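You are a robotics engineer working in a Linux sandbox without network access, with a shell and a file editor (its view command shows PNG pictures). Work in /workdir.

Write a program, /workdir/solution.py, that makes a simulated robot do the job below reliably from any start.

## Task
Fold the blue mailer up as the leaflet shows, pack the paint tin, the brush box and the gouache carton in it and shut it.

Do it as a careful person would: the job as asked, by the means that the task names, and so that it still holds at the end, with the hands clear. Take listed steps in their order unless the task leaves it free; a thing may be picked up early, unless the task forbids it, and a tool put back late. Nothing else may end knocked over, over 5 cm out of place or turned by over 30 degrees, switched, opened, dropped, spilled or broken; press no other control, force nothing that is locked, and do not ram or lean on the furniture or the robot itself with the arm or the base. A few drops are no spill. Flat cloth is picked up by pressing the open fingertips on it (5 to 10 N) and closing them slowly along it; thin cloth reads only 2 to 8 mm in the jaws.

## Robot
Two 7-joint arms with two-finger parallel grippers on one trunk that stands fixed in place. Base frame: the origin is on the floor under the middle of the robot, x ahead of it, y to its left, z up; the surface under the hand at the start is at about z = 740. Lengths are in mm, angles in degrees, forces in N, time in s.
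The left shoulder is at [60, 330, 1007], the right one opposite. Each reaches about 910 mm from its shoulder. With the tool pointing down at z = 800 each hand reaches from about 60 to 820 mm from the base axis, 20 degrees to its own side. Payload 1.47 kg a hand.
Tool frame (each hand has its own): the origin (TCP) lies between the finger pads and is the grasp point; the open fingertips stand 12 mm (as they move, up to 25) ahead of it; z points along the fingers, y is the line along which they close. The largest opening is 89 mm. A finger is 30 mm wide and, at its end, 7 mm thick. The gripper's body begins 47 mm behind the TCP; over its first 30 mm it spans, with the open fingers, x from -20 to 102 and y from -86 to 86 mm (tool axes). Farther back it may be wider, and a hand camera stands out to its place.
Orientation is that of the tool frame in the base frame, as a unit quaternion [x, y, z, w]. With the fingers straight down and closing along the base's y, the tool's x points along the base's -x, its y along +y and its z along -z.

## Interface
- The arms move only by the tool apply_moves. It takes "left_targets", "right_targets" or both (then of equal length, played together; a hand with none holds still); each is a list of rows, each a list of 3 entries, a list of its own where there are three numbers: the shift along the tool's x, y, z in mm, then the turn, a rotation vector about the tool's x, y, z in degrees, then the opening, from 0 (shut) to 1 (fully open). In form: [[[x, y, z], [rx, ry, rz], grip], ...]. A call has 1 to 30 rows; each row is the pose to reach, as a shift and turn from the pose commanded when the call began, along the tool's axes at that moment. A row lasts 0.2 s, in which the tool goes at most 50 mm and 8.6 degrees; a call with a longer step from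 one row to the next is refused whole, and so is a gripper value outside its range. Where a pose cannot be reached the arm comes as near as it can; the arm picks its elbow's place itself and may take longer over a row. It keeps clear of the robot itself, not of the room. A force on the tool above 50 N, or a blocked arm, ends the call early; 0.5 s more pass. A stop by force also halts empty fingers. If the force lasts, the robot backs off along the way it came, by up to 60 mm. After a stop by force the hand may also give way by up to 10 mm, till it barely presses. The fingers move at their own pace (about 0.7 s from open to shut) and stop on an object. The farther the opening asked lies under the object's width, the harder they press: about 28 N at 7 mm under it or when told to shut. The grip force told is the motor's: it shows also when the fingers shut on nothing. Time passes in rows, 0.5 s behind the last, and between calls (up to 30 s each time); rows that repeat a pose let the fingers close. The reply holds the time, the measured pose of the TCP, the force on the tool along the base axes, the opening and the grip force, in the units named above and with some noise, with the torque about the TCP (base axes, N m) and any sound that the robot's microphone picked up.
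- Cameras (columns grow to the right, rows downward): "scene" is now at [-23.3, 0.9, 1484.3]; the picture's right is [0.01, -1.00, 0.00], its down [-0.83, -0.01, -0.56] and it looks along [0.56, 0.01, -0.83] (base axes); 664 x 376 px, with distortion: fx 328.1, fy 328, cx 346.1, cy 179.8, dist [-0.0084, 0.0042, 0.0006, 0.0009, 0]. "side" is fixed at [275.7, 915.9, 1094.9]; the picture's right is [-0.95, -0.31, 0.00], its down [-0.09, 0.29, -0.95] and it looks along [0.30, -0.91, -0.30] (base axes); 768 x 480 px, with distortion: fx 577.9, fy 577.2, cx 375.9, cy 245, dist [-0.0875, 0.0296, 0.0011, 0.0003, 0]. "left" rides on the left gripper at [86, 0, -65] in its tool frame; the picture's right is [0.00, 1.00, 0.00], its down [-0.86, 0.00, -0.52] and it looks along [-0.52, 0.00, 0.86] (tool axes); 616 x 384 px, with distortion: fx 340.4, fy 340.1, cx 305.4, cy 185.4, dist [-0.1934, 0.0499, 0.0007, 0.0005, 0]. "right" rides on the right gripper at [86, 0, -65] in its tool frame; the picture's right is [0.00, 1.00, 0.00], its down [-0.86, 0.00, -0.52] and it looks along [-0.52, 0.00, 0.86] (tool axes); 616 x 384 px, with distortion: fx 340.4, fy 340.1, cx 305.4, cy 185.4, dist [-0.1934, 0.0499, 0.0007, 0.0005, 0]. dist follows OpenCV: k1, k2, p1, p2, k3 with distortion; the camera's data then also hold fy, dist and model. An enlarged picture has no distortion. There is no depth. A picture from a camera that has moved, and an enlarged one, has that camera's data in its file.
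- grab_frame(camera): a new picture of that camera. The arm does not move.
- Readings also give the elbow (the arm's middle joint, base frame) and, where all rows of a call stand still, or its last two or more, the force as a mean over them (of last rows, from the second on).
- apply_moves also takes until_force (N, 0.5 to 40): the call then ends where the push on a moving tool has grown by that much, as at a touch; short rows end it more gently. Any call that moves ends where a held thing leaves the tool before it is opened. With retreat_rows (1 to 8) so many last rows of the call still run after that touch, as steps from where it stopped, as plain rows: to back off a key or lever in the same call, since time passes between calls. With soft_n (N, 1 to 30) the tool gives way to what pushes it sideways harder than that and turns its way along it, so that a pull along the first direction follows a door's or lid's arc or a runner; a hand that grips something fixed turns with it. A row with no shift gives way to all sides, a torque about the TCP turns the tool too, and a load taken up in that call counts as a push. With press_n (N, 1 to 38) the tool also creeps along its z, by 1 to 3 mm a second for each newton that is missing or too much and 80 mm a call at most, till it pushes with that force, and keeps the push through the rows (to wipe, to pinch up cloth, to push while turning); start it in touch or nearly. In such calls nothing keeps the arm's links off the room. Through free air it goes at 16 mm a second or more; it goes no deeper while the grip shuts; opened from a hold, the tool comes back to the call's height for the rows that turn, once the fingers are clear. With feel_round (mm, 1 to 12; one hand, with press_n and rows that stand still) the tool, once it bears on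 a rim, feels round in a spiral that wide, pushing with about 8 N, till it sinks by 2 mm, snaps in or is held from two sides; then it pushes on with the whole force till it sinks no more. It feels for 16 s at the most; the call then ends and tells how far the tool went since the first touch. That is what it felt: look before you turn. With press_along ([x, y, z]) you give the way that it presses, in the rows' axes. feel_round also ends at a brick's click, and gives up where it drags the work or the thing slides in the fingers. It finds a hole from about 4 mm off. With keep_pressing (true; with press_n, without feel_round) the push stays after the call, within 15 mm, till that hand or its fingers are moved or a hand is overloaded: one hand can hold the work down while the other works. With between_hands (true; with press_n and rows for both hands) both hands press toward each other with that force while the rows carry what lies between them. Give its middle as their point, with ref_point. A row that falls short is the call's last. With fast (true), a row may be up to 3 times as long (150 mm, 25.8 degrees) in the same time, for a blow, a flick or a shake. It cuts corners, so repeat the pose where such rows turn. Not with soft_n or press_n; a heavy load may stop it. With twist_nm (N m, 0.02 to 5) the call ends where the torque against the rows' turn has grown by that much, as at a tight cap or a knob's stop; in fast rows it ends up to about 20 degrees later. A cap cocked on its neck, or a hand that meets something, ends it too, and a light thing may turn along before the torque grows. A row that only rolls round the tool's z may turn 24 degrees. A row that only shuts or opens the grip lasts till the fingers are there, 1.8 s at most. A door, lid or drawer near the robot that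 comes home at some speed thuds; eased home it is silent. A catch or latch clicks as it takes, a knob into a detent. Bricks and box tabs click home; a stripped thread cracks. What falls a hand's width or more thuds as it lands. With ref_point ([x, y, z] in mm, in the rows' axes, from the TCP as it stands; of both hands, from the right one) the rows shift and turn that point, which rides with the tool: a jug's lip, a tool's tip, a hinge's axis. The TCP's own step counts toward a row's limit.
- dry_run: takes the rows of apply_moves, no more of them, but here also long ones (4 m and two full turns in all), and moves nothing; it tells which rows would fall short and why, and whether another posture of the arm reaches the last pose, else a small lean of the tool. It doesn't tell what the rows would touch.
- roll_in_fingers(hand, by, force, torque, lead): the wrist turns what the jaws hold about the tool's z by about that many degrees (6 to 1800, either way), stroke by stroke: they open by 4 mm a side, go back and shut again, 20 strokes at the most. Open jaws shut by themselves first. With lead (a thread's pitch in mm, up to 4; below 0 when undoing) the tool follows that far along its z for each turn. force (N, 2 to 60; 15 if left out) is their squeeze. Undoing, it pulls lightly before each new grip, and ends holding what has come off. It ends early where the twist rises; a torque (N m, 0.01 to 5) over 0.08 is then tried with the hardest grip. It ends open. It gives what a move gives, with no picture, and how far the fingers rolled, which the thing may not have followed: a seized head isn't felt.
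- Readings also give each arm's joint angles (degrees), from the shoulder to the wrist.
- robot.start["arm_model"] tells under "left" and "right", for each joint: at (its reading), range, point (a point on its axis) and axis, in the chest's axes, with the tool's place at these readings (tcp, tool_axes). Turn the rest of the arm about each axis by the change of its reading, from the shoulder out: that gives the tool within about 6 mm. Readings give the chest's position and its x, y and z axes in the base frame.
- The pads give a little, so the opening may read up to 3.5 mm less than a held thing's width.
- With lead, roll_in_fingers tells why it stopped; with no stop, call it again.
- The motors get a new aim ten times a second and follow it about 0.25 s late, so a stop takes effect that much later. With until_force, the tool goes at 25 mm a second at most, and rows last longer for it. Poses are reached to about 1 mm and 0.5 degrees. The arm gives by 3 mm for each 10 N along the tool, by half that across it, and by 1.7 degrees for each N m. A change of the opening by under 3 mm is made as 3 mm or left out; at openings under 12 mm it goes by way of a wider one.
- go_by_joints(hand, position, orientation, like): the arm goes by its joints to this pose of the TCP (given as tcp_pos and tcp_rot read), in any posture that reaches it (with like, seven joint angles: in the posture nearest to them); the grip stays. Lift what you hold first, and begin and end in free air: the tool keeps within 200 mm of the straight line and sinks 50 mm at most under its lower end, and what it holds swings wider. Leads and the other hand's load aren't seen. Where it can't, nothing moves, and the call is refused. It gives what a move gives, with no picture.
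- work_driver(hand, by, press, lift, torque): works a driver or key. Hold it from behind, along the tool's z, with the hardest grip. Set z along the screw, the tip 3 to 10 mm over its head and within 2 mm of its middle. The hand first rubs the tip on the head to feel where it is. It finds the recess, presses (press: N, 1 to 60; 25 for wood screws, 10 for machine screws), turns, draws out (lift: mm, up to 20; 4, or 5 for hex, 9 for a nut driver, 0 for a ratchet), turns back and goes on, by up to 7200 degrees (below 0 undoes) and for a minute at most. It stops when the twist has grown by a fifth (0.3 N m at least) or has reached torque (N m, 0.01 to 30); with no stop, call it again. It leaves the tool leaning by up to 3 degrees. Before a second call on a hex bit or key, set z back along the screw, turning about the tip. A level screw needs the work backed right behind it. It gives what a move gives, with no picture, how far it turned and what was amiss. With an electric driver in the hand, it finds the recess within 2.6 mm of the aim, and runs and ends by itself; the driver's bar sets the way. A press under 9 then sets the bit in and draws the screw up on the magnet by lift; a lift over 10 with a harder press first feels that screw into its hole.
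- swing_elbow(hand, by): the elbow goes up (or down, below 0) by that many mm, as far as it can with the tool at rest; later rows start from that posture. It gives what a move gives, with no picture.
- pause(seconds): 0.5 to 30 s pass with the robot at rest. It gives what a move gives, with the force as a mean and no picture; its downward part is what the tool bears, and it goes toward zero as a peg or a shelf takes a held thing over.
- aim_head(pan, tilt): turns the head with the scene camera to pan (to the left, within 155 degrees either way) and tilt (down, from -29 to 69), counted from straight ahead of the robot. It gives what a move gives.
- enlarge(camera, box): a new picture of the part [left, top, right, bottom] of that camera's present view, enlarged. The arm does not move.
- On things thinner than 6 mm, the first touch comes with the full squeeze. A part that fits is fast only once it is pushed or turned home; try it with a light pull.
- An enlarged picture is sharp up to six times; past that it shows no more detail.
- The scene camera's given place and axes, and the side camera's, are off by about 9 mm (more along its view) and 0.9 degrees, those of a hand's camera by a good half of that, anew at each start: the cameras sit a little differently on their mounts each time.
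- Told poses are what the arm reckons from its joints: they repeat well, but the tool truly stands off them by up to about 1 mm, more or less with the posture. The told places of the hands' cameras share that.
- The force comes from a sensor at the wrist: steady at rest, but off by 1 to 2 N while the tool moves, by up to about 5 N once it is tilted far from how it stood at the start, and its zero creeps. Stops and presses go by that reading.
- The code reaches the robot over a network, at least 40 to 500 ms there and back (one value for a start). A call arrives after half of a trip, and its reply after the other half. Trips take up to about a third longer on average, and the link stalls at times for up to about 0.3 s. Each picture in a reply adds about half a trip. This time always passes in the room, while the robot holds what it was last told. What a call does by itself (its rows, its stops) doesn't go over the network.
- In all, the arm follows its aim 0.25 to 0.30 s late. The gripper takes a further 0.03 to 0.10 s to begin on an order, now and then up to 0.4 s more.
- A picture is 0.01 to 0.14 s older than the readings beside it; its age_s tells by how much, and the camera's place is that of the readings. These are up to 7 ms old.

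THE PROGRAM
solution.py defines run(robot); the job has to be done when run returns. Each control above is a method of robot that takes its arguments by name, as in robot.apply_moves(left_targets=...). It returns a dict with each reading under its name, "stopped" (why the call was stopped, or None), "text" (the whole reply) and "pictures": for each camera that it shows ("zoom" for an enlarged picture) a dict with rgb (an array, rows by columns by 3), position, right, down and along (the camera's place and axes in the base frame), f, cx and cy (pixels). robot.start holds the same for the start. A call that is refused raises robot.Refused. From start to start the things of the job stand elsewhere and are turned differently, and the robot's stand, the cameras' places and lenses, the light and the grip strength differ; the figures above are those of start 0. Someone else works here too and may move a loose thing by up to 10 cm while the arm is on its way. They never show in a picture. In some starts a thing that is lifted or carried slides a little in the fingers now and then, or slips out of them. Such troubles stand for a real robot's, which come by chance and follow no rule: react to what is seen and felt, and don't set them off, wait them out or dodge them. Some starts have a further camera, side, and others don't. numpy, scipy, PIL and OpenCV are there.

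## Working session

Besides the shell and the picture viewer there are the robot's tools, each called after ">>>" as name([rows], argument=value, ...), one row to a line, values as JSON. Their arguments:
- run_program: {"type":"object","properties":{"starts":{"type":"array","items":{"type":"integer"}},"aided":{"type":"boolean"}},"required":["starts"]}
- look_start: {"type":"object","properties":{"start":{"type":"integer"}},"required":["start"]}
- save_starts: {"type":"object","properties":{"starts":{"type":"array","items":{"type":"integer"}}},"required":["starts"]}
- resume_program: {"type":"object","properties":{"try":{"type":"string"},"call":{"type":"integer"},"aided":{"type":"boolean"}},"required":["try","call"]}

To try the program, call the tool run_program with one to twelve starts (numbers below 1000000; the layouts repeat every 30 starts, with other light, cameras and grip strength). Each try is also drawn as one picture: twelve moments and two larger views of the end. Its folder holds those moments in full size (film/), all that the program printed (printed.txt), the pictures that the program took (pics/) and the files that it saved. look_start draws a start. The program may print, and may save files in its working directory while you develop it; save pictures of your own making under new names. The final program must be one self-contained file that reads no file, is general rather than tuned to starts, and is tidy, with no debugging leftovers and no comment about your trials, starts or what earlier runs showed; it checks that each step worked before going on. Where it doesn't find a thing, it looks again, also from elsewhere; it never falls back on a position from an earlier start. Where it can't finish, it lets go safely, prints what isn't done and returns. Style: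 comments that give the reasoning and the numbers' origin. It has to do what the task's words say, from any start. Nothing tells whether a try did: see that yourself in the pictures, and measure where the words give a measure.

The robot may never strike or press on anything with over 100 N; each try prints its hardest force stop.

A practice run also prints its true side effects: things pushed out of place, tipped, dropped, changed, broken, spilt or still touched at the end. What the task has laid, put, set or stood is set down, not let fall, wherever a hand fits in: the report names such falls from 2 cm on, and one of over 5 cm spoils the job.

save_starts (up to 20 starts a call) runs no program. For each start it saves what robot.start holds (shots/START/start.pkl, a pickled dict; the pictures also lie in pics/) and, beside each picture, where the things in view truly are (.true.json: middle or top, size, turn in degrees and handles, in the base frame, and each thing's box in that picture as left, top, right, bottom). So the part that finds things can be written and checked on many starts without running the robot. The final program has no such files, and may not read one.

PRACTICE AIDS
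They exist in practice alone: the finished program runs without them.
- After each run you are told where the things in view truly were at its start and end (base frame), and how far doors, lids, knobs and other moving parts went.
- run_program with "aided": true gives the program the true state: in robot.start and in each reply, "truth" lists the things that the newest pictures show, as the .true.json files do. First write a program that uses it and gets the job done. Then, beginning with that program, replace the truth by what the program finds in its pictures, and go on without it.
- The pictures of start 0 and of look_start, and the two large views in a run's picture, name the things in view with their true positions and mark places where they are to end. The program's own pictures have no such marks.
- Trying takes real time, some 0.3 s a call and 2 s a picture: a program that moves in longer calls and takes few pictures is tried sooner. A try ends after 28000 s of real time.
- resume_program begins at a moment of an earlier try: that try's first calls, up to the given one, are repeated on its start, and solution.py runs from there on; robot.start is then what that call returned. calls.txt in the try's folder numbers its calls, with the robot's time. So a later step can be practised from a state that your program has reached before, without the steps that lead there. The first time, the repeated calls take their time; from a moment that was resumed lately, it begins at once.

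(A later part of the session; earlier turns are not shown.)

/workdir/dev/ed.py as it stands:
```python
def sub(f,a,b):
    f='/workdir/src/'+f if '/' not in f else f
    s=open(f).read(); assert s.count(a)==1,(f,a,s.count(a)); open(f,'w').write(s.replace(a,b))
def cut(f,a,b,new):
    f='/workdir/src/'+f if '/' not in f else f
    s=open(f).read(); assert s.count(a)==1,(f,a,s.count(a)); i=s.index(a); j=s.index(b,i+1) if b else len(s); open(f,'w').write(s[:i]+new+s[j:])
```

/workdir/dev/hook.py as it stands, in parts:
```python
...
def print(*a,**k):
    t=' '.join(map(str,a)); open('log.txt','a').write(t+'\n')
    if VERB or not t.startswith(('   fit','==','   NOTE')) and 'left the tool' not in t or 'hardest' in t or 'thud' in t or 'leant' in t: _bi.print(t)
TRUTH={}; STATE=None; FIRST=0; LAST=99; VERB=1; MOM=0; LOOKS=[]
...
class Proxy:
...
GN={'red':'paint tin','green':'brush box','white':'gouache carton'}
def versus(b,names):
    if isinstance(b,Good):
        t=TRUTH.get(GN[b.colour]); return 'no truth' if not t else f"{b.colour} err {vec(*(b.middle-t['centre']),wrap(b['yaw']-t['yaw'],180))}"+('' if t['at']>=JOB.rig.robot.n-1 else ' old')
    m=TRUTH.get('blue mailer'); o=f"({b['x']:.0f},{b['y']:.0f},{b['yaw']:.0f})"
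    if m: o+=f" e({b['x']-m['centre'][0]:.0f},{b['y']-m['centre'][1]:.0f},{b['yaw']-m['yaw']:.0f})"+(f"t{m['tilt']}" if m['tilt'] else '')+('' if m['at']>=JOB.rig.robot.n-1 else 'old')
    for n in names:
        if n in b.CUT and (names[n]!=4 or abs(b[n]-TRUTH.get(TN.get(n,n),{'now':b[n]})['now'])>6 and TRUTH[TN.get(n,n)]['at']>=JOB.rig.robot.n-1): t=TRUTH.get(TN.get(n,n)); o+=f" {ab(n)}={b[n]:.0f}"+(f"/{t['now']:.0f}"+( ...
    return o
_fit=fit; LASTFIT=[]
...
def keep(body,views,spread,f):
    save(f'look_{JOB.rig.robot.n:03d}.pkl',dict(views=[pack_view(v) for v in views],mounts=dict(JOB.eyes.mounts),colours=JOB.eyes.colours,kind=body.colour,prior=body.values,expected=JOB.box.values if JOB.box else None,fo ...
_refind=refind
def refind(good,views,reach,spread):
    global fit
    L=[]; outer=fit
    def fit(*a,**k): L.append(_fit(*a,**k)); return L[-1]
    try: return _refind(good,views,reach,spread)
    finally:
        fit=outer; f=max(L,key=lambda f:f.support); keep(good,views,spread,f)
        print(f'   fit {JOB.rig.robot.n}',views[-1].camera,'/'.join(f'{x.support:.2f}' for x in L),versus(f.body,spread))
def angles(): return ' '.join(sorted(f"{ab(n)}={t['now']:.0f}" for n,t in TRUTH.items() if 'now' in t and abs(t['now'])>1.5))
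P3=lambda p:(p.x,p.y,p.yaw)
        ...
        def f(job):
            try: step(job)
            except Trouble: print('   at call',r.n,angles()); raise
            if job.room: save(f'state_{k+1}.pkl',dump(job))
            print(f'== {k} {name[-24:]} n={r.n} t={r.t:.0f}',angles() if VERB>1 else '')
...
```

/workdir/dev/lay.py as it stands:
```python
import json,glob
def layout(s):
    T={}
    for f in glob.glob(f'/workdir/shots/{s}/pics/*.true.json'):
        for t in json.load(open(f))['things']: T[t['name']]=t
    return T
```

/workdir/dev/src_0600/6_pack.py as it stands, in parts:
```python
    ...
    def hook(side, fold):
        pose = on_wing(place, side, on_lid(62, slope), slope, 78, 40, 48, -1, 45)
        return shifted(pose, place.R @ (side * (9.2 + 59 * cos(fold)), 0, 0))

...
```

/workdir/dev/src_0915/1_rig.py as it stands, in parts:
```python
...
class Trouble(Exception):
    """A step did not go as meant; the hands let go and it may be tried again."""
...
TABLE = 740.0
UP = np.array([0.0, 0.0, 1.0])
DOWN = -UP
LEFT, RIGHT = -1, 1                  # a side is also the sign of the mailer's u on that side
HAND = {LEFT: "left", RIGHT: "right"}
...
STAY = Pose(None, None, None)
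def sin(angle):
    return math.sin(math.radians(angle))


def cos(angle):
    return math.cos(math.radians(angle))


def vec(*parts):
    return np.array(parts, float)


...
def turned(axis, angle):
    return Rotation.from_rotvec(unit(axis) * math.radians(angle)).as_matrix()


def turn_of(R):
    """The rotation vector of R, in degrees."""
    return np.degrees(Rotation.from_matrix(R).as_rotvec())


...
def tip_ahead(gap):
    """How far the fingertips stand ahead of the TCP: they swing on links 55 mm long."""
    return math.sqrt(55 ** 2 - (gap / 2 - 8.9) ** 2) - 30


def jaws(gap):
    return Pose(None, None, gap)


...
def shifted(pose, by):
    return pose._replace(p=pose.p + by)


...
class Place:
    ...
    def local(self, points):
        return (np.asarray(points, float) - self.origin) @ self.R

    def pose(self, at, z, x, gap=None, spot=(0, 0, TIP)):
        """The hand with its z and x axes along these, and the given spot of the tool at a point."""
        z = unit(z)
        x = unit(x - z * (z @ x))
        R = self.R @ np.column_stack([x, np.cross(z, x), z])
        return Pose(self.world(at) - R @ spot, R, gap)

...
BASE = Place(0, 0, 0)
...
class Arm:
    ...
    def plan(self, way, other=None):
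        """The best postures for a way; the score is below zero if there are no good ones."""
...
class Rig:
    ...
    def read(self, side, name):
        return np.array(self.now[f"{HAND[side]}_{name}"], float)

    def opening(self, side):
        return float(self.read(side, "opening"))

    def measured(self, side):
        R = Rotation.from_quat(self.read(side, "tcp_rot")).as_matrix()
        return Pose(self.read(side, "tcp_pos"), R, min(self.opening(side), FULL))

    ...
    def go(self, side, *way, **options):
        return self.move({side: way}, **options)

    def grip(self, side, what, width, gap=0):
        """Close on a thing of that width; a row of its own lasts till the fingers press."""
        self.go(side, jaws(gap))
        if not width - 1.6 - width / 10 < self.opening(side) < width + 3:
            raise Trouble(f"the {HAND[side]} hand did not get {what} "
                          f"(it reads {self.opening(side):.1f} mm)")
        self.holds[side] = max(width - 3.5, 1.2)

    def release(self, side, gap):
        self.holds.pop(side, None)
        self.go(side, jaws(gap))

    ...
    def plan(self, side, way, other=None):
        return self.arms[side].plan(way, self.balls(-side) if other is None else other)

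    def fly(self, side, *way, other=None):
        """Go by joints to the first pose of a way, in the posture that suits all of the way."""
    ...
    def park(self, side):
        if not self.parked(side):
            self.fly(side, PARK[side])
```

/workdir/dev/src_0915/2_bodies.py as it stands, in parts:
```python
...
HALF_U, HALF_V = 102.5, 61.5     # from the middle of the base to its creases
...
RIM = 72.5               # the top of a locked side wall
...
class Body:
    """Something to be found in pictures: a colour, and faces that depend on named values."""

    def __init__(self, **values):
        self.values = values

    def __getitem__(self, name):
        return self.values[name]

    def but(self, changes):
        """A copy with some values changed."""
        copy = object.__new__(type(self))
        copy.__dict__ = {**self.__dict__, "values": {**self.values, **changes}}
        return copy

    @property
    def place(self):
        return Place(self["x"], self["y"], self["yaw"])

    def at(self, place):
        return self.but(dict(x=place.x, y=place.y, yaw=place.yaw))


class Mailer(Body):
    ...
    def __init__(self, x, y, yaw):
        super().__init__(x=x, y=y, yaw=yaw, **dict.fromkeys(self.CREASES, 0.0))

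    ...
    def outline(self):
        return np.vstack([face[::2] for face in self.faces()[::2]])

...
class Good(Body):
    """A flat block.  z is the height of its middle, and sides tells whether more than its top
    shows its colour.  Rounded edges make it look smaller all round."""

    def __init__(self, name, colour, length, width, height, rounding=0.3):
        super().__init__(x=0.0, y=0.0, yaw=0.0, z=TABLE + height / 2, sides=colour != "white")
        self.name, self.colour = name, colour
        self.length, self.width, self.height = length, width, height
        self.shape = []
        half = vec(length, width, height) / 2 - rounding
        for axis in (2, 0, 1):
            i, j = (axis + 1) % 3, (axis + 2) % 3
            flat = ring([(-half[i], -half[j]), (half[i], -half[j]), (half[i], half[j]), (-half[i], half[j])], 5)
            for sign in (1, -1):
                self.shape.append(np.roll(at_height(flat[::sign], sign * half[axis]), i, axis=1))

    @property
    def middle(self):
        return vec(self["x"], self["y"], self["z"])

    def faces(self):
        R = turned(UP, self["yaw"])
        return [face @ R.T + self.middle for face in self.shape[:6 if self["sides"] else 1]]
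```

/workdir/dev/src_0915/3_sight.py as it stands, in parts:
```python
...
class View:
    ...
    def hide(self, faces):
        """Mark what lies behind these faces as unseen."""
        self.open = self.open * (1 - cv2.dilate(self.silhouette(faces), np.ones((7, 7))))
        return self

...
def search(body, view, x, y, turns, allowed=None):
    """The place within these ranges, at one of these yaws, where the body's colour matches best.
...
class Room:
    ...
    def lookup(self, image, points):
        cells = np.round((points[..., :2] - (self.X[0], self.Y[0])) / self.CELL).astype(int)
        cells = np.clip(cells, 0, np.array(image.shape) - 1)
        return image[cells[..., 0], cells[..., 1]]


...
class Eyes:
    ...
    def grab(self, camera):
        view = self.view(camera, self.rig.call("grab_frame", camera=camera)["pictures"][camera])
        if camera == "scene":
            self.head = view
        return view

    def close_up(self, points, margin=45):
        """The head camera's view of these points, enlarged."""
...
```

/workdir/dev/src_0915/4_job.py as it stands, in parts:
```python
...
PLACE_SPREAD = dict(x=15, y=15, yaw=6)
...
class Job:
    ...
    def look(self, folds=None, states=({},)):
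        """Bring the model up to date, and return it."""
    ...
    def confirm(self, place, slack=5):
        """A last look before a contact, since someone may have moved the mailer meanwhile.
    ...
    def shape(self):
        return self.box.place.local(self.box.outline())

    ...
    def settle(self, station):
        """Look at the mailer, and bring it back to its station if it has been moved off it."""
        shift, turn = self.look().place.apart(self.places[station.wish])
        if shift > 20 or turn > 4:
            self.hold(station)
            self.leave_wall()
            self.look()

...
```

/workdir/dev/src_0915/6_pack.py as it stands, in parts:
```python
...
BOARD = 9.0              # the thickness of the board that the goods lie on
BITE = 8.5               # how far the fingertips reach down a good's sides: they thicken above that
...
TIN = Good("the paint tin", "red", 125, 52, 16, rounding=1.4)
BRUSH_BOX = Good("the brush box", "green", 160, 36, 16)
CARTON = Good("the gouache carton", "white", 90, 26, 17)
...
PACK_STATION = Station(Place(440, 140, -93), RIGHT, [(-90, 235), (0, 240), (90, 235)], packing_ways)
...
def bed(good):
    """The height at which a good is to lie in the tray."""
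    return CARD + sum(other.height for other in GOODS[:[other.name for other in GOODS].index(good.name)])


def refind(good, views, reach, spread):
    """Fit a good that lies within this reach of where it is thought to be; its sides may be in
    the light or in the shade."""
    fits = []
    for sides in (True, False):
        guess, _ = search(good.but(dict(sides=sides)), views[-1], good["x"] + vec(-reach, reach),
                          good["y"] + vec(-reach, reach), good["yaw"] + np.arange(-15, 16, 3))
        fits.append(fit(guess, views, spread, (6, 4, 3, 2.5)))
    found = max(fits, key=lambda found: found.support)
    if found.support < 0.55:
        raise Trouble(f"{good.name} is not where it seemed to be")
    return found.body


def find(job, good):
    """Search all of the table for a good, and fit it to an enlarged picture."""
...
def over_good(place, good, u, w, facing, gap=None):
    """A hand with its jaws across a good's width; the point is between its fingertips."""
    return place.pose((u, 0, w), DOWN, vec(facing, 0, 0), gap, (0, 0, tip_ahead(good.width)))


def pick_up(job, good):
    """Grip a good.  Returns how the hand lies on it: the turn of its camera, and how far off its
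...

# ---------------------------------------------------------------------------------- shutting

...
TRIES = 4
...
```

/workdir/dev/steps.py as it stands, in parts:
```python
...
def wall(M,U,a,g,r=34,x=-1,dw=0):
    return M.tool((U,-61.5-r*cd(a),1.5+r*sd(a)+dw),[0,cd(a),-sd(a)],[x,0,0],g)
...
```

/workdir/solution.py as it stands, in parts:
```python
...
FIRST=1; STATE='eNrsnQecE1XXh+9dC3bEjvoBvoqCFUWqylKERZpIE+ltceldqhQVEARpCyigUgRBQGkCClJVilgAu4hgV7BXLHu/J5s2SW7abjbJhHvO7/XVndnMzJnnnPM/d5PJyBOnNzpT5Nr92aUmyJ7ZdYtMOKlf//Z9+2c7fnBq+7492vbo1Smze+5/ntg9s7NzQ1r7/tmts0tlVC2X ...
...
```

```bash
cd /workdir; python3 - <<'E'
exec(open('dev/ed.py').read())
cut('1_rig.py',"        if not width - 1.6 - width / 10 < self.opening(side)","    def release(self, side, gap):",'''        least = width - min(1.6 + width / 10, 3.5)                 # the pads give a little
        if not least < self.opening(side) < width + 3:
            raise Trouble(f"the {HAND[side]} hand did not get {what} "
                          f"(it reads {self.opening(side):.1f} mm)")
        self.holds[side] = least

''')
E
cat > dev/x.py <<'E'
VERB=0; TRIES=1
def drop(job,good,u,v):
    rig=job.rig; good=find(job,good); facing,_=pick_up(job,good); taken=rig.told[RIGHT]._replace(gap=None)
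    high=over_good(job.box.place,good,0,RIM+15+good.height-BITE,facing)
    at=lambda u:shifted(high,job.box.place.R@(u,v,0))
    rig.go(RIGHT,shifted(taken,UP*(high.p[2]-taken.p[2])),at(u+75),step=25); rig.holds.clear()
    try: rig.go(RIGHT,at(u+50),at(u+25)._replace(gap=good.width+8),at(u),at(u-25),step=25)
    except Trouble as t: print(t)
    rig.go(RIGHT,shifted(rig.told[RIGHT],60*UP)); rig.park(RIGHT)
    v=job.eyes.close_up(job.box.outline(),120); cv2.imwrite(f'drop_{good.colour}.png',v.raw.astype(np.uint8)[...,::-1])
    for n in GN.values(): t=TRUTH[n]; print(n,job.box.place.local(t['centre']),t['yaw']-job.box['yaw'],t['tilt'])
def exp(job):
    job.look()
    for good,u,v in DROPS: drop(job,good,u,v)
DROPS=((TIN,125,-25),(BRUSH_BOX,70,30),(CARTON,-115,0))
STEPS=[('x',exp)]; FIRST=0
E
dev/mk.sh dev dev/x.py runs/089_start46/state_9.pkl
```

```text
resume at call 214
```

>>> resume_program(try="089_start46", call=214, aided=true)

```text
start 46: the program ran to its end; ended at 582 s after 51 calls; force stops 0; side effects: kit paints was dropped, not set down; kit white was dropped, not set down; paint tin was let fall 9 cm into its place; gouache carton was let fall 9 cm into its place; picture: runs/091_start46/film.png
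truly, at the start (base frame, mm): blue mailer middle [452.0, 117.0, 741.0], turned -150.0 degrees; paint tin middle [398.0, -225.0, 757.0], turned 7.0 degrees; blue mailer inside top [454.0, 113.0, 743.0], turned -150.0 degrees; brush box middle [407.0, -302.0, 757.0], turned 7.0 degrees; gouache carton middle [415.0, -369.0, 757.0], turned 7.0 degrees; goods board middle [406.0, -294.0, 744.0], turned 7.0 degrees; blue mailer right outer wall middle [332.0, 48.0, 741.0], turned to 0.0 degrees (shut 90.0, open 0.0); blue mailer right back ear middle [388.0, -29.0, 741.0], turned to 0.0 degrees (shut 90.0, open 0.0); blue mailer right wall top middle [299.0, 30.0, 741.0], turned to 0.0 degrees (shut 90.0, open 0.0); blue mailer back wall middle [500.0, 33.0, 741.0], turned to -0.0 degrees (shut 90.0, open 0.0); blue mailer right inner wall middle [267.0, 11.0, 741.0], turned to 0.0 degrees (shut 90.0, open 0.0); blue mailer right front ear middle [295.0, 136.0, 741.0], turned to -0.0 degrees (shut 90.0, open 0.0); blue mailer front wall middle [405.0, 200.0, 741.0], turned to 0.0 degrees (shut 90.0, open 0.0); blue mailer right lid wing middle [444.0, -107.0, 741.0], turned to 0.0 degrees (shut 90.0, open 0.0); blue mailer lid middle [546.0, -49.0, 741.0], turned to 0.0 degrees (shut 90.0, open 0.0); blue mailer left back ear middle [610.0, 98.0, 741.0], turned to 0.0 degrees (shut 90.0, open 0.0)
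truly, at the end (base frame, mm): blue mailer middle [462.0, 186.0, 741.0], turned -98.0 degrees; paint tin middle [426.0, -24.0, 748.0], turned 88.0 degrees; blue mailer inside top [466.0, 186.0, 743.0], turned -98.0 degrees; brush box middle [475.0, 32.0, 798.0], turned 81.0 degrees; gouache carton middle [460.0, 222.0, 751.0], turned 91.0 degrees; goods board middle [406.0, -294.0, 744.0], turned 7.0 degrees; blue mailer left wall top middle [475.0, 286.0, 810.0], turned to 93.0 degrees (shut 90.0, open 0.0); blue mailer left front ear middle [442.0, 290.0, 775.0], turned to 89.5 degrees (shut 90.0, open 0.0); blue mailer left outer wall middle [476.0, 289.0, 776.0], turned to 89.6 degrees (shut 90.0, open 0.0); blue mailer left inner wall middle [475.0, 282.0, 776.0], turned to 86.4 degrees (shut 90.0, open 0.0); blue mailer left lid wing middle [591.0, 288.0, 842.0], turned to -1.4 degrees (shut 90.0, open 0.0); blue mailer left back ear middle [509.0, 281.0, 775.0], turned to 89.5 degrees (shut 90.0, open 0.0); blue mailer front wall middle [401.0, 195.0, 776.0], turned to 89.9 degrees (shut 90.0, open 0.0); blue mailer lid middle [574.0, 171.0, 843.0], turned to -56.6 degrees (shut 90.0, open 0.0); blue mailer back wall middle [523.0, 178.0, 776.0], turned to 89.1 degrees (shut 90.0, open 0.0); blue mailer tuck flap middle [650.0, 161.0, 891.0], turned to -1.3 degrees (shut 90.0, open 0.0)
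truly, parts that move: blue mailer right outer wall turns from 90 (shut) to 0 (open) degrees: 0 at the start, 0 to 90.3 on the way, 89.6 at the end; blue mailer right back ear turns from 90 (shut) to 0 (open) degrees: 0 at the start, -27.7 to 138.6 on the way, 89.5 at the end; blue mailer right wall top turns from 90 (shut) to 0 (open) degrees: 0 at the start, 0 to 90.7 on the way, 87.4 at the end; blue mailer back wall turns from 90 (shut) to 0 (open) degrees: -0 at the start, -0 to 94.1 on the way, 89.1 at the end; blue mailer right inner wall turns from 90 (shut) to 0 (open) degrees: 0 at the start, 0 to 114.7 on the way, 92 at the end; blue mailer right front ear turns from 90 (shut) to 0 (open) degrees: -0 at the start, -0 to 137.7 on the way, 89.5 at the end; blue mailer front wall turns from 90 (shut) to 0 (open) degrees: 0 at the start, 0 to 107 on the way, 89.9 at the end; blue mailer right lid wing turns from 90 (shut) to 0 (open) degrees: 0 at the start, 0 to 0.1 on the way, 0 at the end
paint tin [166.6 -22.9   8. ] 181.3598079948006 0
brush box [445.2 -25.5  17. ] 100.3598079948006 0
gouache carton [511.7 -13.6  17. ] 100.3598079948006 0
paint tin [166.6 -22.9   8. ] 181.3598079948006 0
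brush box [138.6  27.6  53. ] 178.3598079948006 36
gouache carton [511.7 -13.6  17. ] 100.3598079948006 0
   NOTE 260 heard: thud
a pose was out of reach
   at call 261 BW=89 FW=90 LBE=90 LFE=90 LIW=86 LOW=90 LWT=93 RBE=90 RFE=90 RIW=92 ROW=90 RWT=87 lid=-57
Trouble in x: a pose was out of reach.
While letting go: a pose was out of reach
While letting go: a pose was out of reach
Not done: x.
BW=89 FW=90 LBE=90 LFE=90 LIW=86 LOW=90 LWT=93 RBE=90 RFE=90 RIW=92 ROW=90 RWT=87 lid=-57
```

```bash
cd /workdir; d=$(ls -d runs/* | tail -1); python3 -c "
import cv2,numpy as np
cv2.imwrite('view/m.png',np.hstack([cv2.imread('$d/drop_%s.png'%c) for c in ('green','white')]))"
```

```text
[ WARN:0@0.027] global loadsave.cpp:275 findDecoder imread_('runs/091_start46/drop_white.png'): can't open/read file: check file path/integrity
Traceback (most recent call last):
  File "<string>", line 3, in <module>
    cv2.imwrite('view/m.png',np.hstack([cv2.imread('runs/091_start46/drop_%s.png'%c) for c in ('green','white')]))
                             ~~~~~~~~~^^^^^^^^^^^^^^^^^^^^^^^^^^^^^^^^^^^^^^^^^^^^^^^^^^^^^^^^^^^^^^^^^^^^^^^^^^^
ValueError: all the input arrays must have same number of dimensions, but the array at index 0 has 3 dimension(s) and the array at index 1 has 1 dimension(s)
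```

View /workdir/view/m.png

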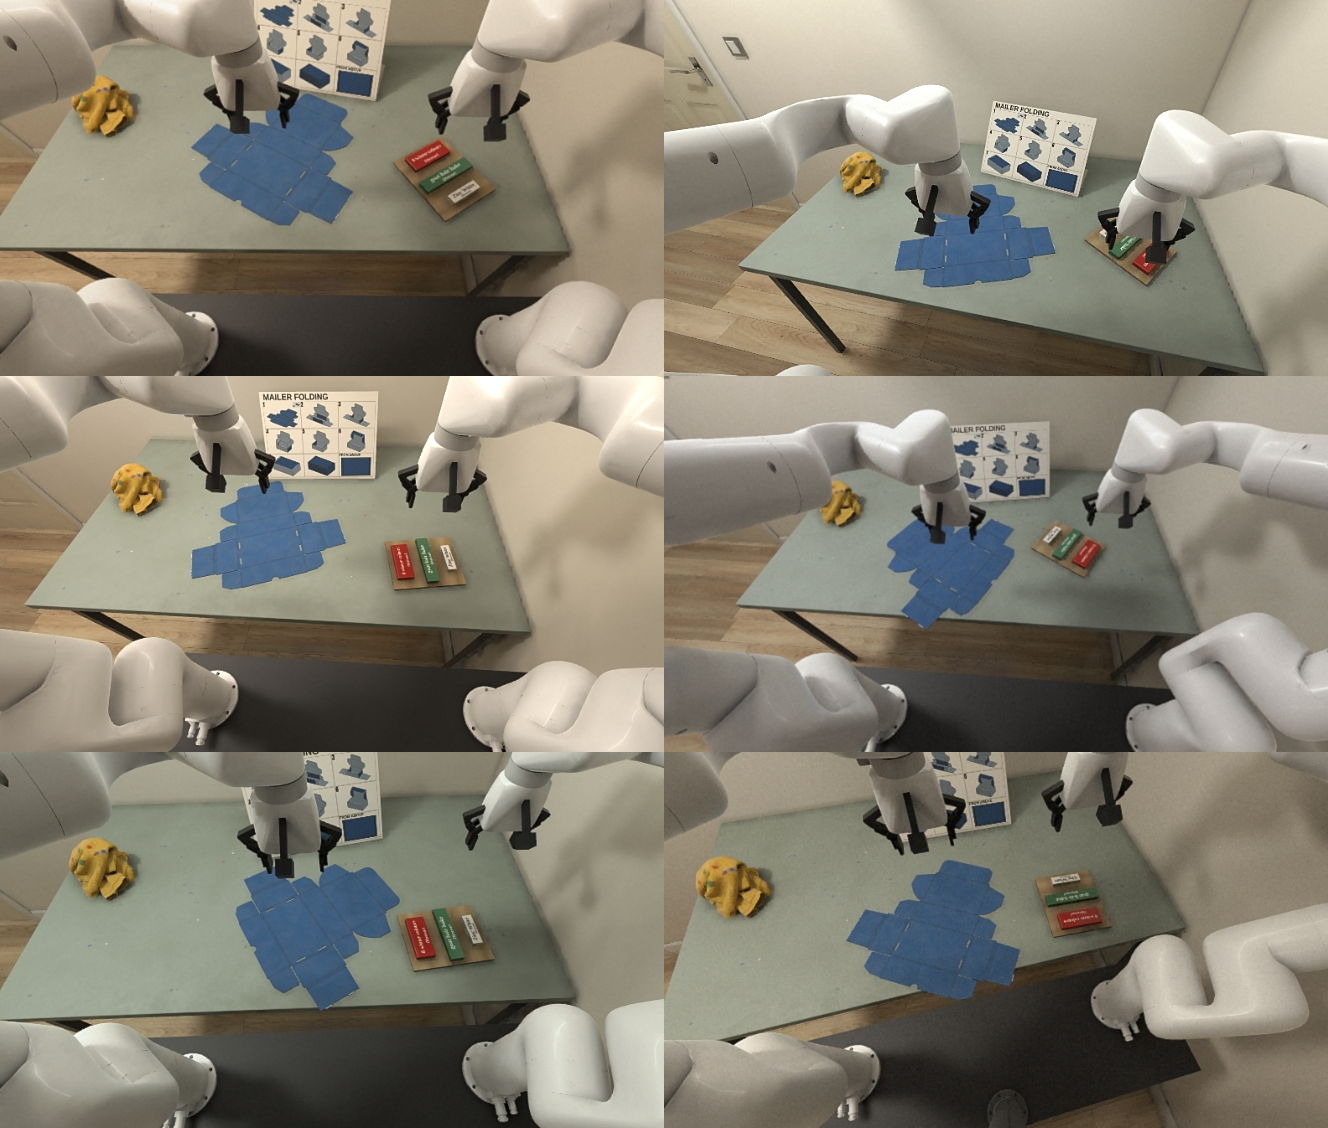

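View /workdir/runs/091_start46/drop_green.png

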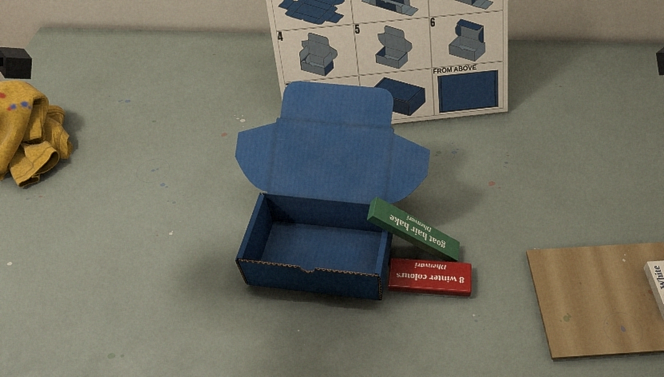

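```bash
cd /workdir; python3 - <<'E'
exec(open('dev/ed.py').read())
sub('2_bodies.py','''    """A flat block.  z is the height of its middle, and sides tells whether more than its top
    shows its colour.  Rounded edges make it look smaller all round."""''','''    """A flat block.  z is the height of its middle, and sides tells whether more than its top
    shows its colour.  Rounded edges make it look smaller all round."""''')
sub('2_bodies.py','super().__init__(x=0.0, y=0.0, yaw=0.0, z=TABLE + height / 2, sides=colour != "white")',
 'super().__init__(x=0.0, y=0.0, z=TABLE + height / 2, yaw=0.0, pitch=0.0, roll=0.0, sides=colour != "white")')
cut('2_bodies.py','''    def faces(self):
        R = turned(UP, self["yaw"])''',None,'''    @property
    def axes(self):
        """Along its length, across its width and out of its top, as columns."""
        return Rotation.from_euler("ZYX", [self["yaw"], self["pitch"], self["roll"]], degrees=True).as_matrix()

    def faces(self):
        return [face @ self.axes.T + self.middle for face in self.shape[:6 if self["sides"] else 1]]
''')
cut('6_pack.py','def refind(good, views, reach, spread):','# ---------------------------------------------------------------------------------- shutting','''def refind(guesses, views, reach, spread, turns=range(-15, 16, 3)):
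    """Fit a good that lies within this reach and these turns of one of the guesses; its sides may
    be in the light or in the shade."""
    fits = []
    for good, sides in itertools.product(guesses, (True, False)):
        guess, _ = search(good.but(dict(sides=sides)), views[-1], good["x"] + vec(-reach, reach),
                          good["y"] + vec(-reach, reach), good["yaw"] + np.array(turns))
        fits.append(fit(guess, views, spread, (6, 4, 3, 2.5)))
    good = max(fits, key=lambda found: found.support).body
    if fit(good, views[-1:], spread, (2.5,)).support < 0.55:       # the newest picture has to show it
        raise Trouble(f"{good.name} is not where it seemed to be")
    return good


def find(job, good):
    """Search all of the table for a good, and fit it to an enlarged picture."""
    room, eyes = job.room, job.eyes
    wide = eyes.grab("scene")
    good = good.but(dict(x=500.0, y=-100.0, z=TABLE + BOARD + good.height / 2))
    good, _ = search(good, wide, (220, 850), (-500, 500), range(0, 180, 12),
                     lambda points: room.lookup(room.low, points))
    sight = good.middle - wide.position

    def lying(w, pitch=0):
        """On the same line of sight, with its foot at this height."""
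        z = TABLE + w + (good.height * cos(pitch) + good.length * abs(sin(pitch))) / 2
        x, y, z = wide.position + sight * (z - wide.position[2]) / sight[2]
        return good.but(dict(x=x, y=y, z=z, pitch=pitch))

    # If that line leads into the tray, it lies there and not on the board.
    inside = (np.abs(job.box.place.local(lying(bed(good)).middle)[:2]) < (HALF_U, HALF_V)).all()
    flat = lying(bed(good) if inside else BOARD)
    view = eyes.close_up(np.vstack(flat.faces()), 70).hide(job.box.faces(["front"]))
    if not job.dropped:
        return refind([flat], [view], 30, PLACE_SPREAD)
    # What has fallen may lean on a wall or on another good.
    return refind([flat] + [lying(0, pitch) for pitch in (-60, -40, -20, 20, 40, 60)], [view], 40,
                  dict(PLACE_SPREAD, pitch=8), range(0, 180, 6))


def is_packed(job, good):
    """Whether it lies in the tray, clear of where the wings (u = 90) and the flap come down."""
    corners = job.box.place.local(np.vstack(good.faces()))
    return np.abs(corners[:, 0]).max() < 84.5 and np.abs(corners[:, 1]).max() < 45


def over_tray(place, good, u, w, facing):
    """A hand that holds a good level and lengthwise, with its underside at w."""
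    return place.pose((u * facing, 0, w + good.height - BITE), DOWN, vec(facing, 0, 0), None,
                      (0, 0, tip_ahead(good.width)))


def on_good(good, facing, depth, u=0, gap=None):
    """A hand with its jaws across a good's width, u from its middle toward the hand's camera, and
    its fingertips so deep below the top.  Leaning by over 55 degrees, it would meet a wall."""
    axes = good.but({"pitch": np.clip(good["pitch"], -55, 55)}).axes
    return BASE.pose(BASE.local(good.middle + axes @ (u * facing, 0, good.height / 2 - depth)), -axes[:, 2],
                     facing * axes[:, 0], gap, (0, 0, tip_ahead(good.width)))


def pick_up(job, good):
    """Grip a good.  Returns the function that gives the hand's pose over the tray."""
    rig, eyes, place = job.rig, job.eyes, job.box.place

    def way(taking, putting):
        return ([on_good(good, taking, depth) for depth in (-75, BITE, -90)]
                + [over_tray(place, good, 0, w, putting) for w in (100, 0)])

    def merit(facings):
        # Little turning is best, and the camera keeps to the high end of a good that leans.
        poses = way(*facings)
        return (rig.plan(RIGHT, poses).score - np.linalg.norm(turn_of(poses[0].R.T @ poses[-1].R)) / 20
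                + 40 * min(poses[0].R[2, 0] + 0.3, 0))

    taking, putting = max(itertools.product((1, -1), repeat=2), key=merit)
    rig.go(RIGHT, jaws(good.width + 24))
    rig.fly(RIGHT, *way(taking, putting))
    # The hand's camera is the truer one.  Its two pictures give the height as well, and the last
    # shows that the good is still there.
    views, spread = [], dict(x=8, y=8, yaw=4, z=6)
    if job.dropped:
        spread = dict(PLACE_SPREAD, z=15, pitch=10, roll=10)
    for height, reach in ((75, 30), (14, 8)):
        rig.go(RIGHT, on_good(good, taking, -height), STAY, step=25)
        views.append(eyes.grab("right"))
        good = refind([good], views, reach, spread)
    on = partial(on_good, good, taking)
    for spare, u in ((12, 0), (6, 0), (6, 20), (6, -20)):      # a neighbour may lie close by
        rig.go(RIGHT, on(-8, u, good.width + spare), STAY, STAY, step=15)
        rig.go(RIGHT, on(BITE, u), step=5, until_force=5)
        if (on(BITE, u).p - rig.measured(RIGHT).p) @ on(0).R[:, 2] < 3:
            rig.grip(RIGHT, good.name, good.width, good.width - 5)
            return partial(over_tray, place, good, u, facing=putting)
        rig.go(RIGHT, on(-8, u), step=15)
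    raise Trouble(f"the fingers find no room beside {good.name}")


def pack(job, good):
    """Set a good in the middle of the tray, on the ones before it."""
    rig = job.rig
    job.settle(PACK_STATION)
    found, place = find(job, good), job.box.place
    if is_packed(job, found) and not job.dropped:        # what fell in is taken up again and set down
        return
    above = pick_up(job, found)
    job.dropped = False
    taken, high = rig.told[RIGHT]._replace(gap=None), above(RIM + 12)
    way = [shifted(taken, UP * (high.p[2] - taken.p[2]))]
    # It comes in from the side, clear of the wings; if it slips there, it falls in line with the rest.
    aside = place.local(taken.p)[0]
    if abs(aside) > HALF_U:
        way.append(shifted(high, place.R[:, 0] * math.copysign(max(abs(aside) - 100, 230), aside)))
    try:
        rig.go(RIGHT, *way, high, STAY, step=30)
        job.confirm(place)
        rig.go(RIGHT, above(bed(good) + 25), step=12, until_force=4)
        rig.go(RIGHT, above(bed(good) - 5), step=4, until_force=4)
        if rig.measured(RIGHT).p[2] > above(bed(good) + 15).p[2]:
            raise Trouble(f"{good.name} caught on something")
    except Trouble:
        job.dropped = RIGHT not in rig.holds
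        if not job.dropped:                      # back to where it came from
            rig.go(RIGHT, rig.told[RIGHT]._replace(p=vec(*rig.told[RIGHT].p[:2], high.p[2])), *way[::-1],
                   shifted(taken, 15 * UP), step=25)
            rig.go(RIGHT, shifted(taken, 5 * DOWN), step=4, until_force=4)
            rig.release(RIGHT, good.width + 8)
        raise
    rig.release(RIGHT, good.width + 4)
    rig.go(RIGHT, above(bed(good) + 15), step=8)
    rig.go(RIGHT, above(130))
    rig.park(RIGHT)
    job.look()
    if not is_packed(job, find(job, good)):
        raise Trouble(f"{good.name} does not lie as it should")


''')
sub('6_pack.py','''        rig.go(RIGHT, above(bed(good) + 25), step=12, until_force=4)
''','')
cut('/workdir/dev/hook.py','def refind(good,views,reach,spread):','def angles()','''def refind(guesses,views,reach,spread,*a):
    global fit
    L=[]; outer=fit
    def fit(*a,**k): L.append(_fit(*a,**k)); return L[-1]
    try: return _refind(guesses,views,reach,spread,*a)
    finally:
        fit=outer; f=max(L[:-1],key=lambda f:f.support); keep(guesses[0],views,spread,f); t=TRUTH.get(GN[f.body.colour],{})
        print(f'   fit {JOB.rig.robot.n}',views[-1].camera,'/'.join(f'{x.support:.2f}' for x in L),versus(f.body,spread),f"p{f.body['pitch']:.0f} r{f.body['roll']:.0f} /{t.get('tilt')}")
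''')
E
cat > dev/xd.py <<'E'
VERB=1; TRIES=3
def drop(good,u,v,job):
    rig=job.rig; job.settle(PACK_STATION); good=find(job,good); above=pick_up(job,good); taken=rig.told[RIGHT]._replace(gap=None)
    high=above(RIM+12)
    at=lambda u:shifted(high,job.box.place.R@(u,v,0))
    rig.go(RIGHT,shifted(taken,UP*(high.p[2]-taken.p[2])),at(max(u+120,230)),at(u+90),step=30); rig.holds.clear()
    try: rig.go(RIGHT,at(u+60),at(u+30)._replace(gap=good.width+8),at(u),step=30)
    except Trouble as t: print(t)
    rig.go(RIGHT,shifted(rig.told[RIGHT],60*UP)); rig.park(RIGHT); job.dropped=True
    job.eyes.grab('scene'); t=TRUTH[GN[good.colour]]; print('DROP',good.name,u,job.box.place.local(t['centre']),round(t['yaw']-job.box['yaw']),t['tilt'])
def steps(drops):
    S=[]
    for good,u,v in drops: S+=[('drop',partial(drop,good,u,v)),('pack',partial(pack,good=good))]
    return S
_print=print
def print(*a,**k):
    t=' '.join(map(str,a))
    if not (t.startswith('   fit') and ' c' in t and 'err' not in t) and not t.startswith('=='): _print(t)
E
cat dev/xd.py > dev/x.py; echo "STEPS=steps(((TIN,85,0),(BRUSH_BOX,70,0),(CARTON,85,0))); FIRST=0" >> dev/x.py; dev/mk.sh dev dev/x.py runs/089_start46/state_9.pkl
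```

```text
resume at call 214
```

>>> resume_program(try="089_start46", call=214, aided=true)

```text
start 46: the program ran to its end; ended at 698 s after 128 calls; force stops 0; side effects: kit white was dropped, not set down; gouache carton was let fall 5 cm into its place; picture: runs/092_start46/film.png
truly, at the start (base frame, mm): blue mailer middle [452.0, 117.0, 741.0], turned -150.0 degrees; paint tin middle [398.0, -225.0, 757.0], turned 7.0 degrees; blue mailer inside top [454.0, 113.0, 743.0], turned -150.0 degrees; brush box middle [407.0, -302.0, 757.0], turned 7.0 degrees; gouache carton middle [415.0, -369.0, 757.0], turned 7.0 degrees; goods board middle [406.0, -294.0, 744.0], turned 7.0 degrees; blue mailer right outer wall middle [332.0, 48.0, 741.0], turned to 0.0 degrees (shut 90.0, open 0.0); blue mailer right back ear middle [388.0, -29.0, 741.0], turned to 0.0 degrees (shut 90.0, open 0.0); blue mailer right wall top middle [299.0, 30.0, 741.0], turned to 0.0 degrees (shut 90.0, open 0.0); blue mailer back wall middle [500.0, 33.0, 741.0], turned to -0.0 degrees (shut 90.0, open 0.0); blue mailer right inner wall middle [267.0, 11.0, 741.0], turned to 0.0 degrees (shut 90.0, open 0.0); blue mailer right front ear middle [295.0, 136.0, 741.0], turned to -0.0 degrees (shut 90.0, open 0.0); blue mailer front wall middle [405.0, 200.0, 741.0], turned to 0.0 degrees (shut 90.0, open 0.0); blue mailer right lid wing middle [444.0, -107.0, 741.0], turned to 0.0 degrees (shut 90.0, open 0.0); blue mailer lid middle [546.0, -49.0, 741.0], turned to 0.0 degrees (shut 90.0, open 0.0); blue mailer left back ear middle [610.0, 98.0, 741.0], turned to 0.0 degrees (shut 90.0, open 0.0)
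truly, at the end (base frame, mm): blue mailer middle [458.0, 144.0, 741.0], turned -94.0 degrees; paint tin middle [460.0, 144.0, 751.0], turned 86.0 degrees; blue mailer inside top [462.0, 143.0, 743.0], turned -94.0 degrees; brush box middle [461.0, 146.0, 767.0], turned 86.0 degrees; gouache carton middle [450.0, 2.0, 779.0], turned 86.0 degrees; goods board middle [406.0, -294.0, 744.0], turned 7.0 degrees; blue mailer left wall top middle [465.0, 244.0, 810.0], turned to 93.0 degrees (shut 90.0, open 0.0); blue mailer left lid wing middle [580.0, 254.0, 842.0], turned to -1.4 degrees (shut 90.0, open 0.0); blue mailer left outer wall middle [465.0, 247.0, 776.0], turned to 89.6 degrees (shut 90.0, open 0.0); blue mailer left inner wall middle [464.0, 240.0, 776.0], turned to 86.4 degrees (shut 90.0, open 0.0); blue mailer right lid wing middle [564.0, 19.0, 843.0], turned to 0.0 degrees (shut 90.0, open 0.0); blue mailer front wall middle [397.0, 148.0, 776.0], turned to 89.9 degrees (shut 90.0, open 0.0); blue mailer right wall top middle [452.0, 44.0, 811.0], turned to 87.1 degrees (shut 90.0, open 0.0); blue mailer lid middle [571.0, 136.0, 843.0], turned to -56.6 degrees (shut 90.0, open 0.0)
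truly, parts that move: blue mailer right outer wall turns from 90 (shut) to 0 (open) degrees: 0 at the start, 0 to 89.6 on the way, 89.6 at the end; blue mailer right back ear turns from 90 (shut) to 0 (open) degrees: 0 at the start, 0 to 89.5 on the way, 89.5 at the end; blue mailer right wall top turns from 90 (shut) to 0 (open) degrees: 0 at the start, 0 to 87.8 on the way, 87.1 at the end; blue mailer back wall turns from 90 (shut) to 0 (open) degrees: -0 at the start, -0 to 89 on the way, 89 at the end; blue mailer right inner wall turns from 90 (shut) to 0 (open) degrees: 0 at the start, 0 to 92.2 on the way, 92.2 at the end; blue mailer right front ear turns from 90 (shut) to 0 (open) degrees: -0 at the start, -0 to 89.5 on the way, 89.5 at the end; blue mailer front wall turns from 90 (shut) to 0 (open) degrees: 0 at the start, 0 to 89.9 on the way, 89.9 at the end; blue mailer right lid wing turns from 90 (shut) to 0 (open) degrees: 0 at the start, 0 to 0 on the way, 0 at the end
/0.70/0.00/1.00/0.43/0.64/0.43/0.50/0.47/0.16/0.17/0.14/0.14/1.00 red err [ 2.2  1.7 -1.7 -1.7] p-42 r0 /43
   fit 238 right 1.00/1.00/1.00 red err [-0.6 -0.3  1.7 -0.2] p-45 r-0 /43
   fit 240 right 1.00/1.00/1.00 red err [-0.6  0.6  0.3 -0.2] p-44 r0 /43
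   fit 253 scene 1.00/0.88/1.00 red err [1.  1.1 0.  0. ] p0 r0 /0
   fit 256 scene 1.00/0.49/1.00 green err [ 2.   4.   0.  -0.2] p0 r0 /0
   fit 260 right 1.00/1.00/1.00 green err [ 0.7  1.  -1.9 -0.1] p0 r0 /0
   fit 262 right 1.00/1.00/1.00 green err [-0.   1.  -2.6 -0.1] p0 r0 /0
DROP the brush box 70 [133.3  -0.5  57. ] 180 40
   fit 273 scene 0.66/0.53/0.70/0.00/1.00/0.68/0.76/0.31/0.24/0.25/0.10/0.12/0.12/0.13/1.00 green err [0.5 1.1 0.6 0.9] p-41 r0 /40
   fit 277 right 1.00/1.00/1.00 green err [-1.   1.1 -0.8  0.5] p-40 r-0 /40
   fit 279 right 1.00/1.00/1.00 green err [-0.9  0.7 -2.3  0.4] p-41 r-1 /40
   fit 292 scene 0.49/0.99/0.99 green err [0.2 0.1 0.  0.3] p0 r0 /0
   fit 295 scene 0.96/1.00/1.00 white err [ 1.7  5.2  0.5 -0.1] p0 r0 /0
   fit 299 right 0.86/1.00/1.00 white err [-0.2  1.4 -1.4 -0.2] p0 r0 /0
   fit 301 right 0.92/1.00/1.00 white err [-0.6  1.3 -1.9 -0.2] p0 r0 /0
DROP the gouache carton 85 [142.4  -1.1  39. ] 180 49
   fit 312 scene 0.71/0.52/0.35/0.48/0.77/0.54/0.75/0.58/0.80/0.56/0.30/0.26/0.42/0.37/0.80 white err [ 15.8   7.8 -15.6 -41.8] p15 r0 /49
   fit 316 right 0.14/0.10/0.17 white err [-13.6  15.6 -18.2 -60.3] p14 r-1 /49
   at call 316 BW=89 FW=90 LBE=90 LFE=90 LIW=86 LOW=90 LWT=93 RBE=90 RFE=90 RIW=92 ROW=90 RWT=87 lid=-57
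Trouble in pack: the gouache carton is not where it seemed to be.
   fit 323 scene 0.75/0.54/0.48/0.44/0.72/0.54/0.79/0.54/0.79/0.58/0.25/0.30/0.39/0.45/0.82 white err [ 16.1   7.3 -15.6 -44.4] p-16 r0 /49
   fit 327 right 0.10/0.11/0.11 white err [-12.1  17.7 -17.8 -59.4] p-15 r-0 /49
   at call 327 BW=89 FW=90 LBE=90 LFE=90 LIW=86 LOW=90 LWT=93 RBE=90 RFE=90 RIW=92 ROW=90 RWT=87 lid=-57
Trouble in pack: the gouache carton is not where it seemed to be.
   fit 334 scene 0.75/0.56/0.48/0.44/0.74/0.54/0.84/0.54/0.80/0.58/0.23/0.28/0.40/0.34/0.80 white err [ 15.4   6.6 -15.6 -43.5] p-15 r0 /49
   fit 338 right 0.12/0.15/0.15 white err [-14.6  17.5 -19.8 -58. ] p-14 r-2 /49
   at call 338 BW=89 FW=90 LBE=90 LFE=90 LIW=86 LOW=90 LWT=93 RBE=90 RFE=90 RIW=92 ROW=90 RWT=87 lid=-57
Trouble in pack: the gouache carton is not where it seemed to be.
Not done: pack.
BW=89 FW=90 LBE=90 LFE=90 LIW=86 LOW=90 LWT=93 RBE=90 RFE=90 RIW=92 ROW=90 RWT=87 lid=-57
```

```bash
cd /workdir; cat dev/vl.py | head -40; cat dev/lib.py | head -40; python3 dev/vl.py 092_start46 312 316
```

```text
exec(open('/workdir/dev/lib.py').read())
# vl.py run n n n ...   overlays of saved looks
d=sorted(glob.glob(f'/workdir/runs/{sys.argv[1]}*'))[0]; ims=[]; L=[]
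for n in sys.argv[2:]:
    D,V,p,f=getlook(f'{d}/look_{int(n):03d}.pkl'); ims+=[overlay(v,f,2,True) for v in V]; L+=[n]*len(V)
c=1 if len(ims)==1 else 2 if len(ims)<5 else 3
sheet(ims,c,{1:900,2:700,3:560}[c],labels=L)
import glob,json,pickle,time,sys
exec(compile(''.join(open(_f).read() for _f in sorted(glob.glob('/workdir/src/[0-9]_*.py'))),'/workdir/solution.py','exec'))
from PIL import Image
np.set_printoptions(precision=1,suppress=True,linewidth=200)
exec(open('/workdir/dev/lay.py').read())
class StartOnly:
    Refused=type('Refused',(Exception,),{})
    def __init__(s,n): s.start=pickle.load(open(f'/workdir/shots/{n}/start.pkl','rb'))
def overlay(view,body,scale=1,all_=False):
    im=np.clip(view.raw*(140/np.median(view.raw))**0.7,0,255).astype(np.uint8); im[view.open<0.5]=im[view.open<0.5]*0.75
    im=cv2.resize(im,None,fx=scale,fy=scale,interpolation=cv2.INTER_CUBIC)
    F=body.faces(); pairs,n=view.rim(F); P=view.project(np.vstack(F))
    px=lambda p:tuple(int(c*16) for c in (p+0.5)*scale-0.5)
    if all_:
        for i in view.shown(F): cv2.polylines(im,[np.array([px(p) for p in view.project(F[i])],np.int32)],True,(255,160,0),1,cv2.LINE_AA,4)
    if len(pairs):
        m=P[pairs].mean(1); d=view.edges(body.colour,m,n,4)
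        for a,e in zip(m,d): cv2.circle(im,px(a),18,(255,0,0) if np.isnan(e) else (255,255,0) if abs(e)>1.5 else (0,255,0),-1,cv2.LINE_AA,4)
    return im
def sheet(ims,cols,w,out='/workdir/view/m.png',labels=None):
    h=int(w*0.6); W=np.zeros((h*((len(ims)+cols-1)//cols),w*cols,3),np.uint8)
    for i,im in enumerate(ims):
        s=min(w/im.shape[1],h/im.shape[0]); im=cv2.resize(im,(int(im.shape[1]*s),int(im.shape[0]*s)),interpolation=cv2.INTER_AREA)
        if labels: cv2.putText(im,str(labels[i]),(3,13),0,0.45,(255,255,0),1,cv2.LINE_AA)
        W[h*(i//cols):,w*(i%cols):][:im.shape[0],:im.shape[1]]=im
    Image.fromarray(W).save(out)
import zlib
def load(p): return pickle.loads(zlib.decompress(open(p,'rb').read()))
def unpack_view(d,mounts,colours):
    v=object.__new__(View); v.camera=d['camera']; v.raw=cv2.imdecode(np.frombuffer(d['png'],np.uint8),-1).astype(np.float32); v.told=d['told']; v.focal=d['focal']; v.centre=d['centre']; v.lens=d['lens']; v.open=cv2.imdecode(np.frombuffer(d['open'],np.uint8),-1).astype(np.float32)/255
    v.remount(mounts[v.camera]); v.balance(colours[v.camera]); return v
def room_pic(room,view):
    im=sample(view.raw,view.project(room.grid)); im=np.clip(im*(140/np.median(view.raw))**0.7,0,255).astype(np.uint8)
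    im=cv2.resize(im,None,fx=2,fy=2); 
    for m,c in (((room.inside>0).astype(np.uint8),(0,255,0)),(room.taken,(255,0,0))):
        cs,_=cv2.findContours(cv2.resize(m,None,fx=2,fy=2,interpolation=cv2.INTER_NEAREST),cv2.RETR_LIST,cv2.CHAIN_APPROX_NONE); cv2.drawContours(im,cs,-1,c,1)
    return np.ascontiguousarray(im[::-1,::-1])

def getlook(p):
    D=load(p); V=[unpack_view(d,D['mounts'],D['colours']) for d in D['views']]
```

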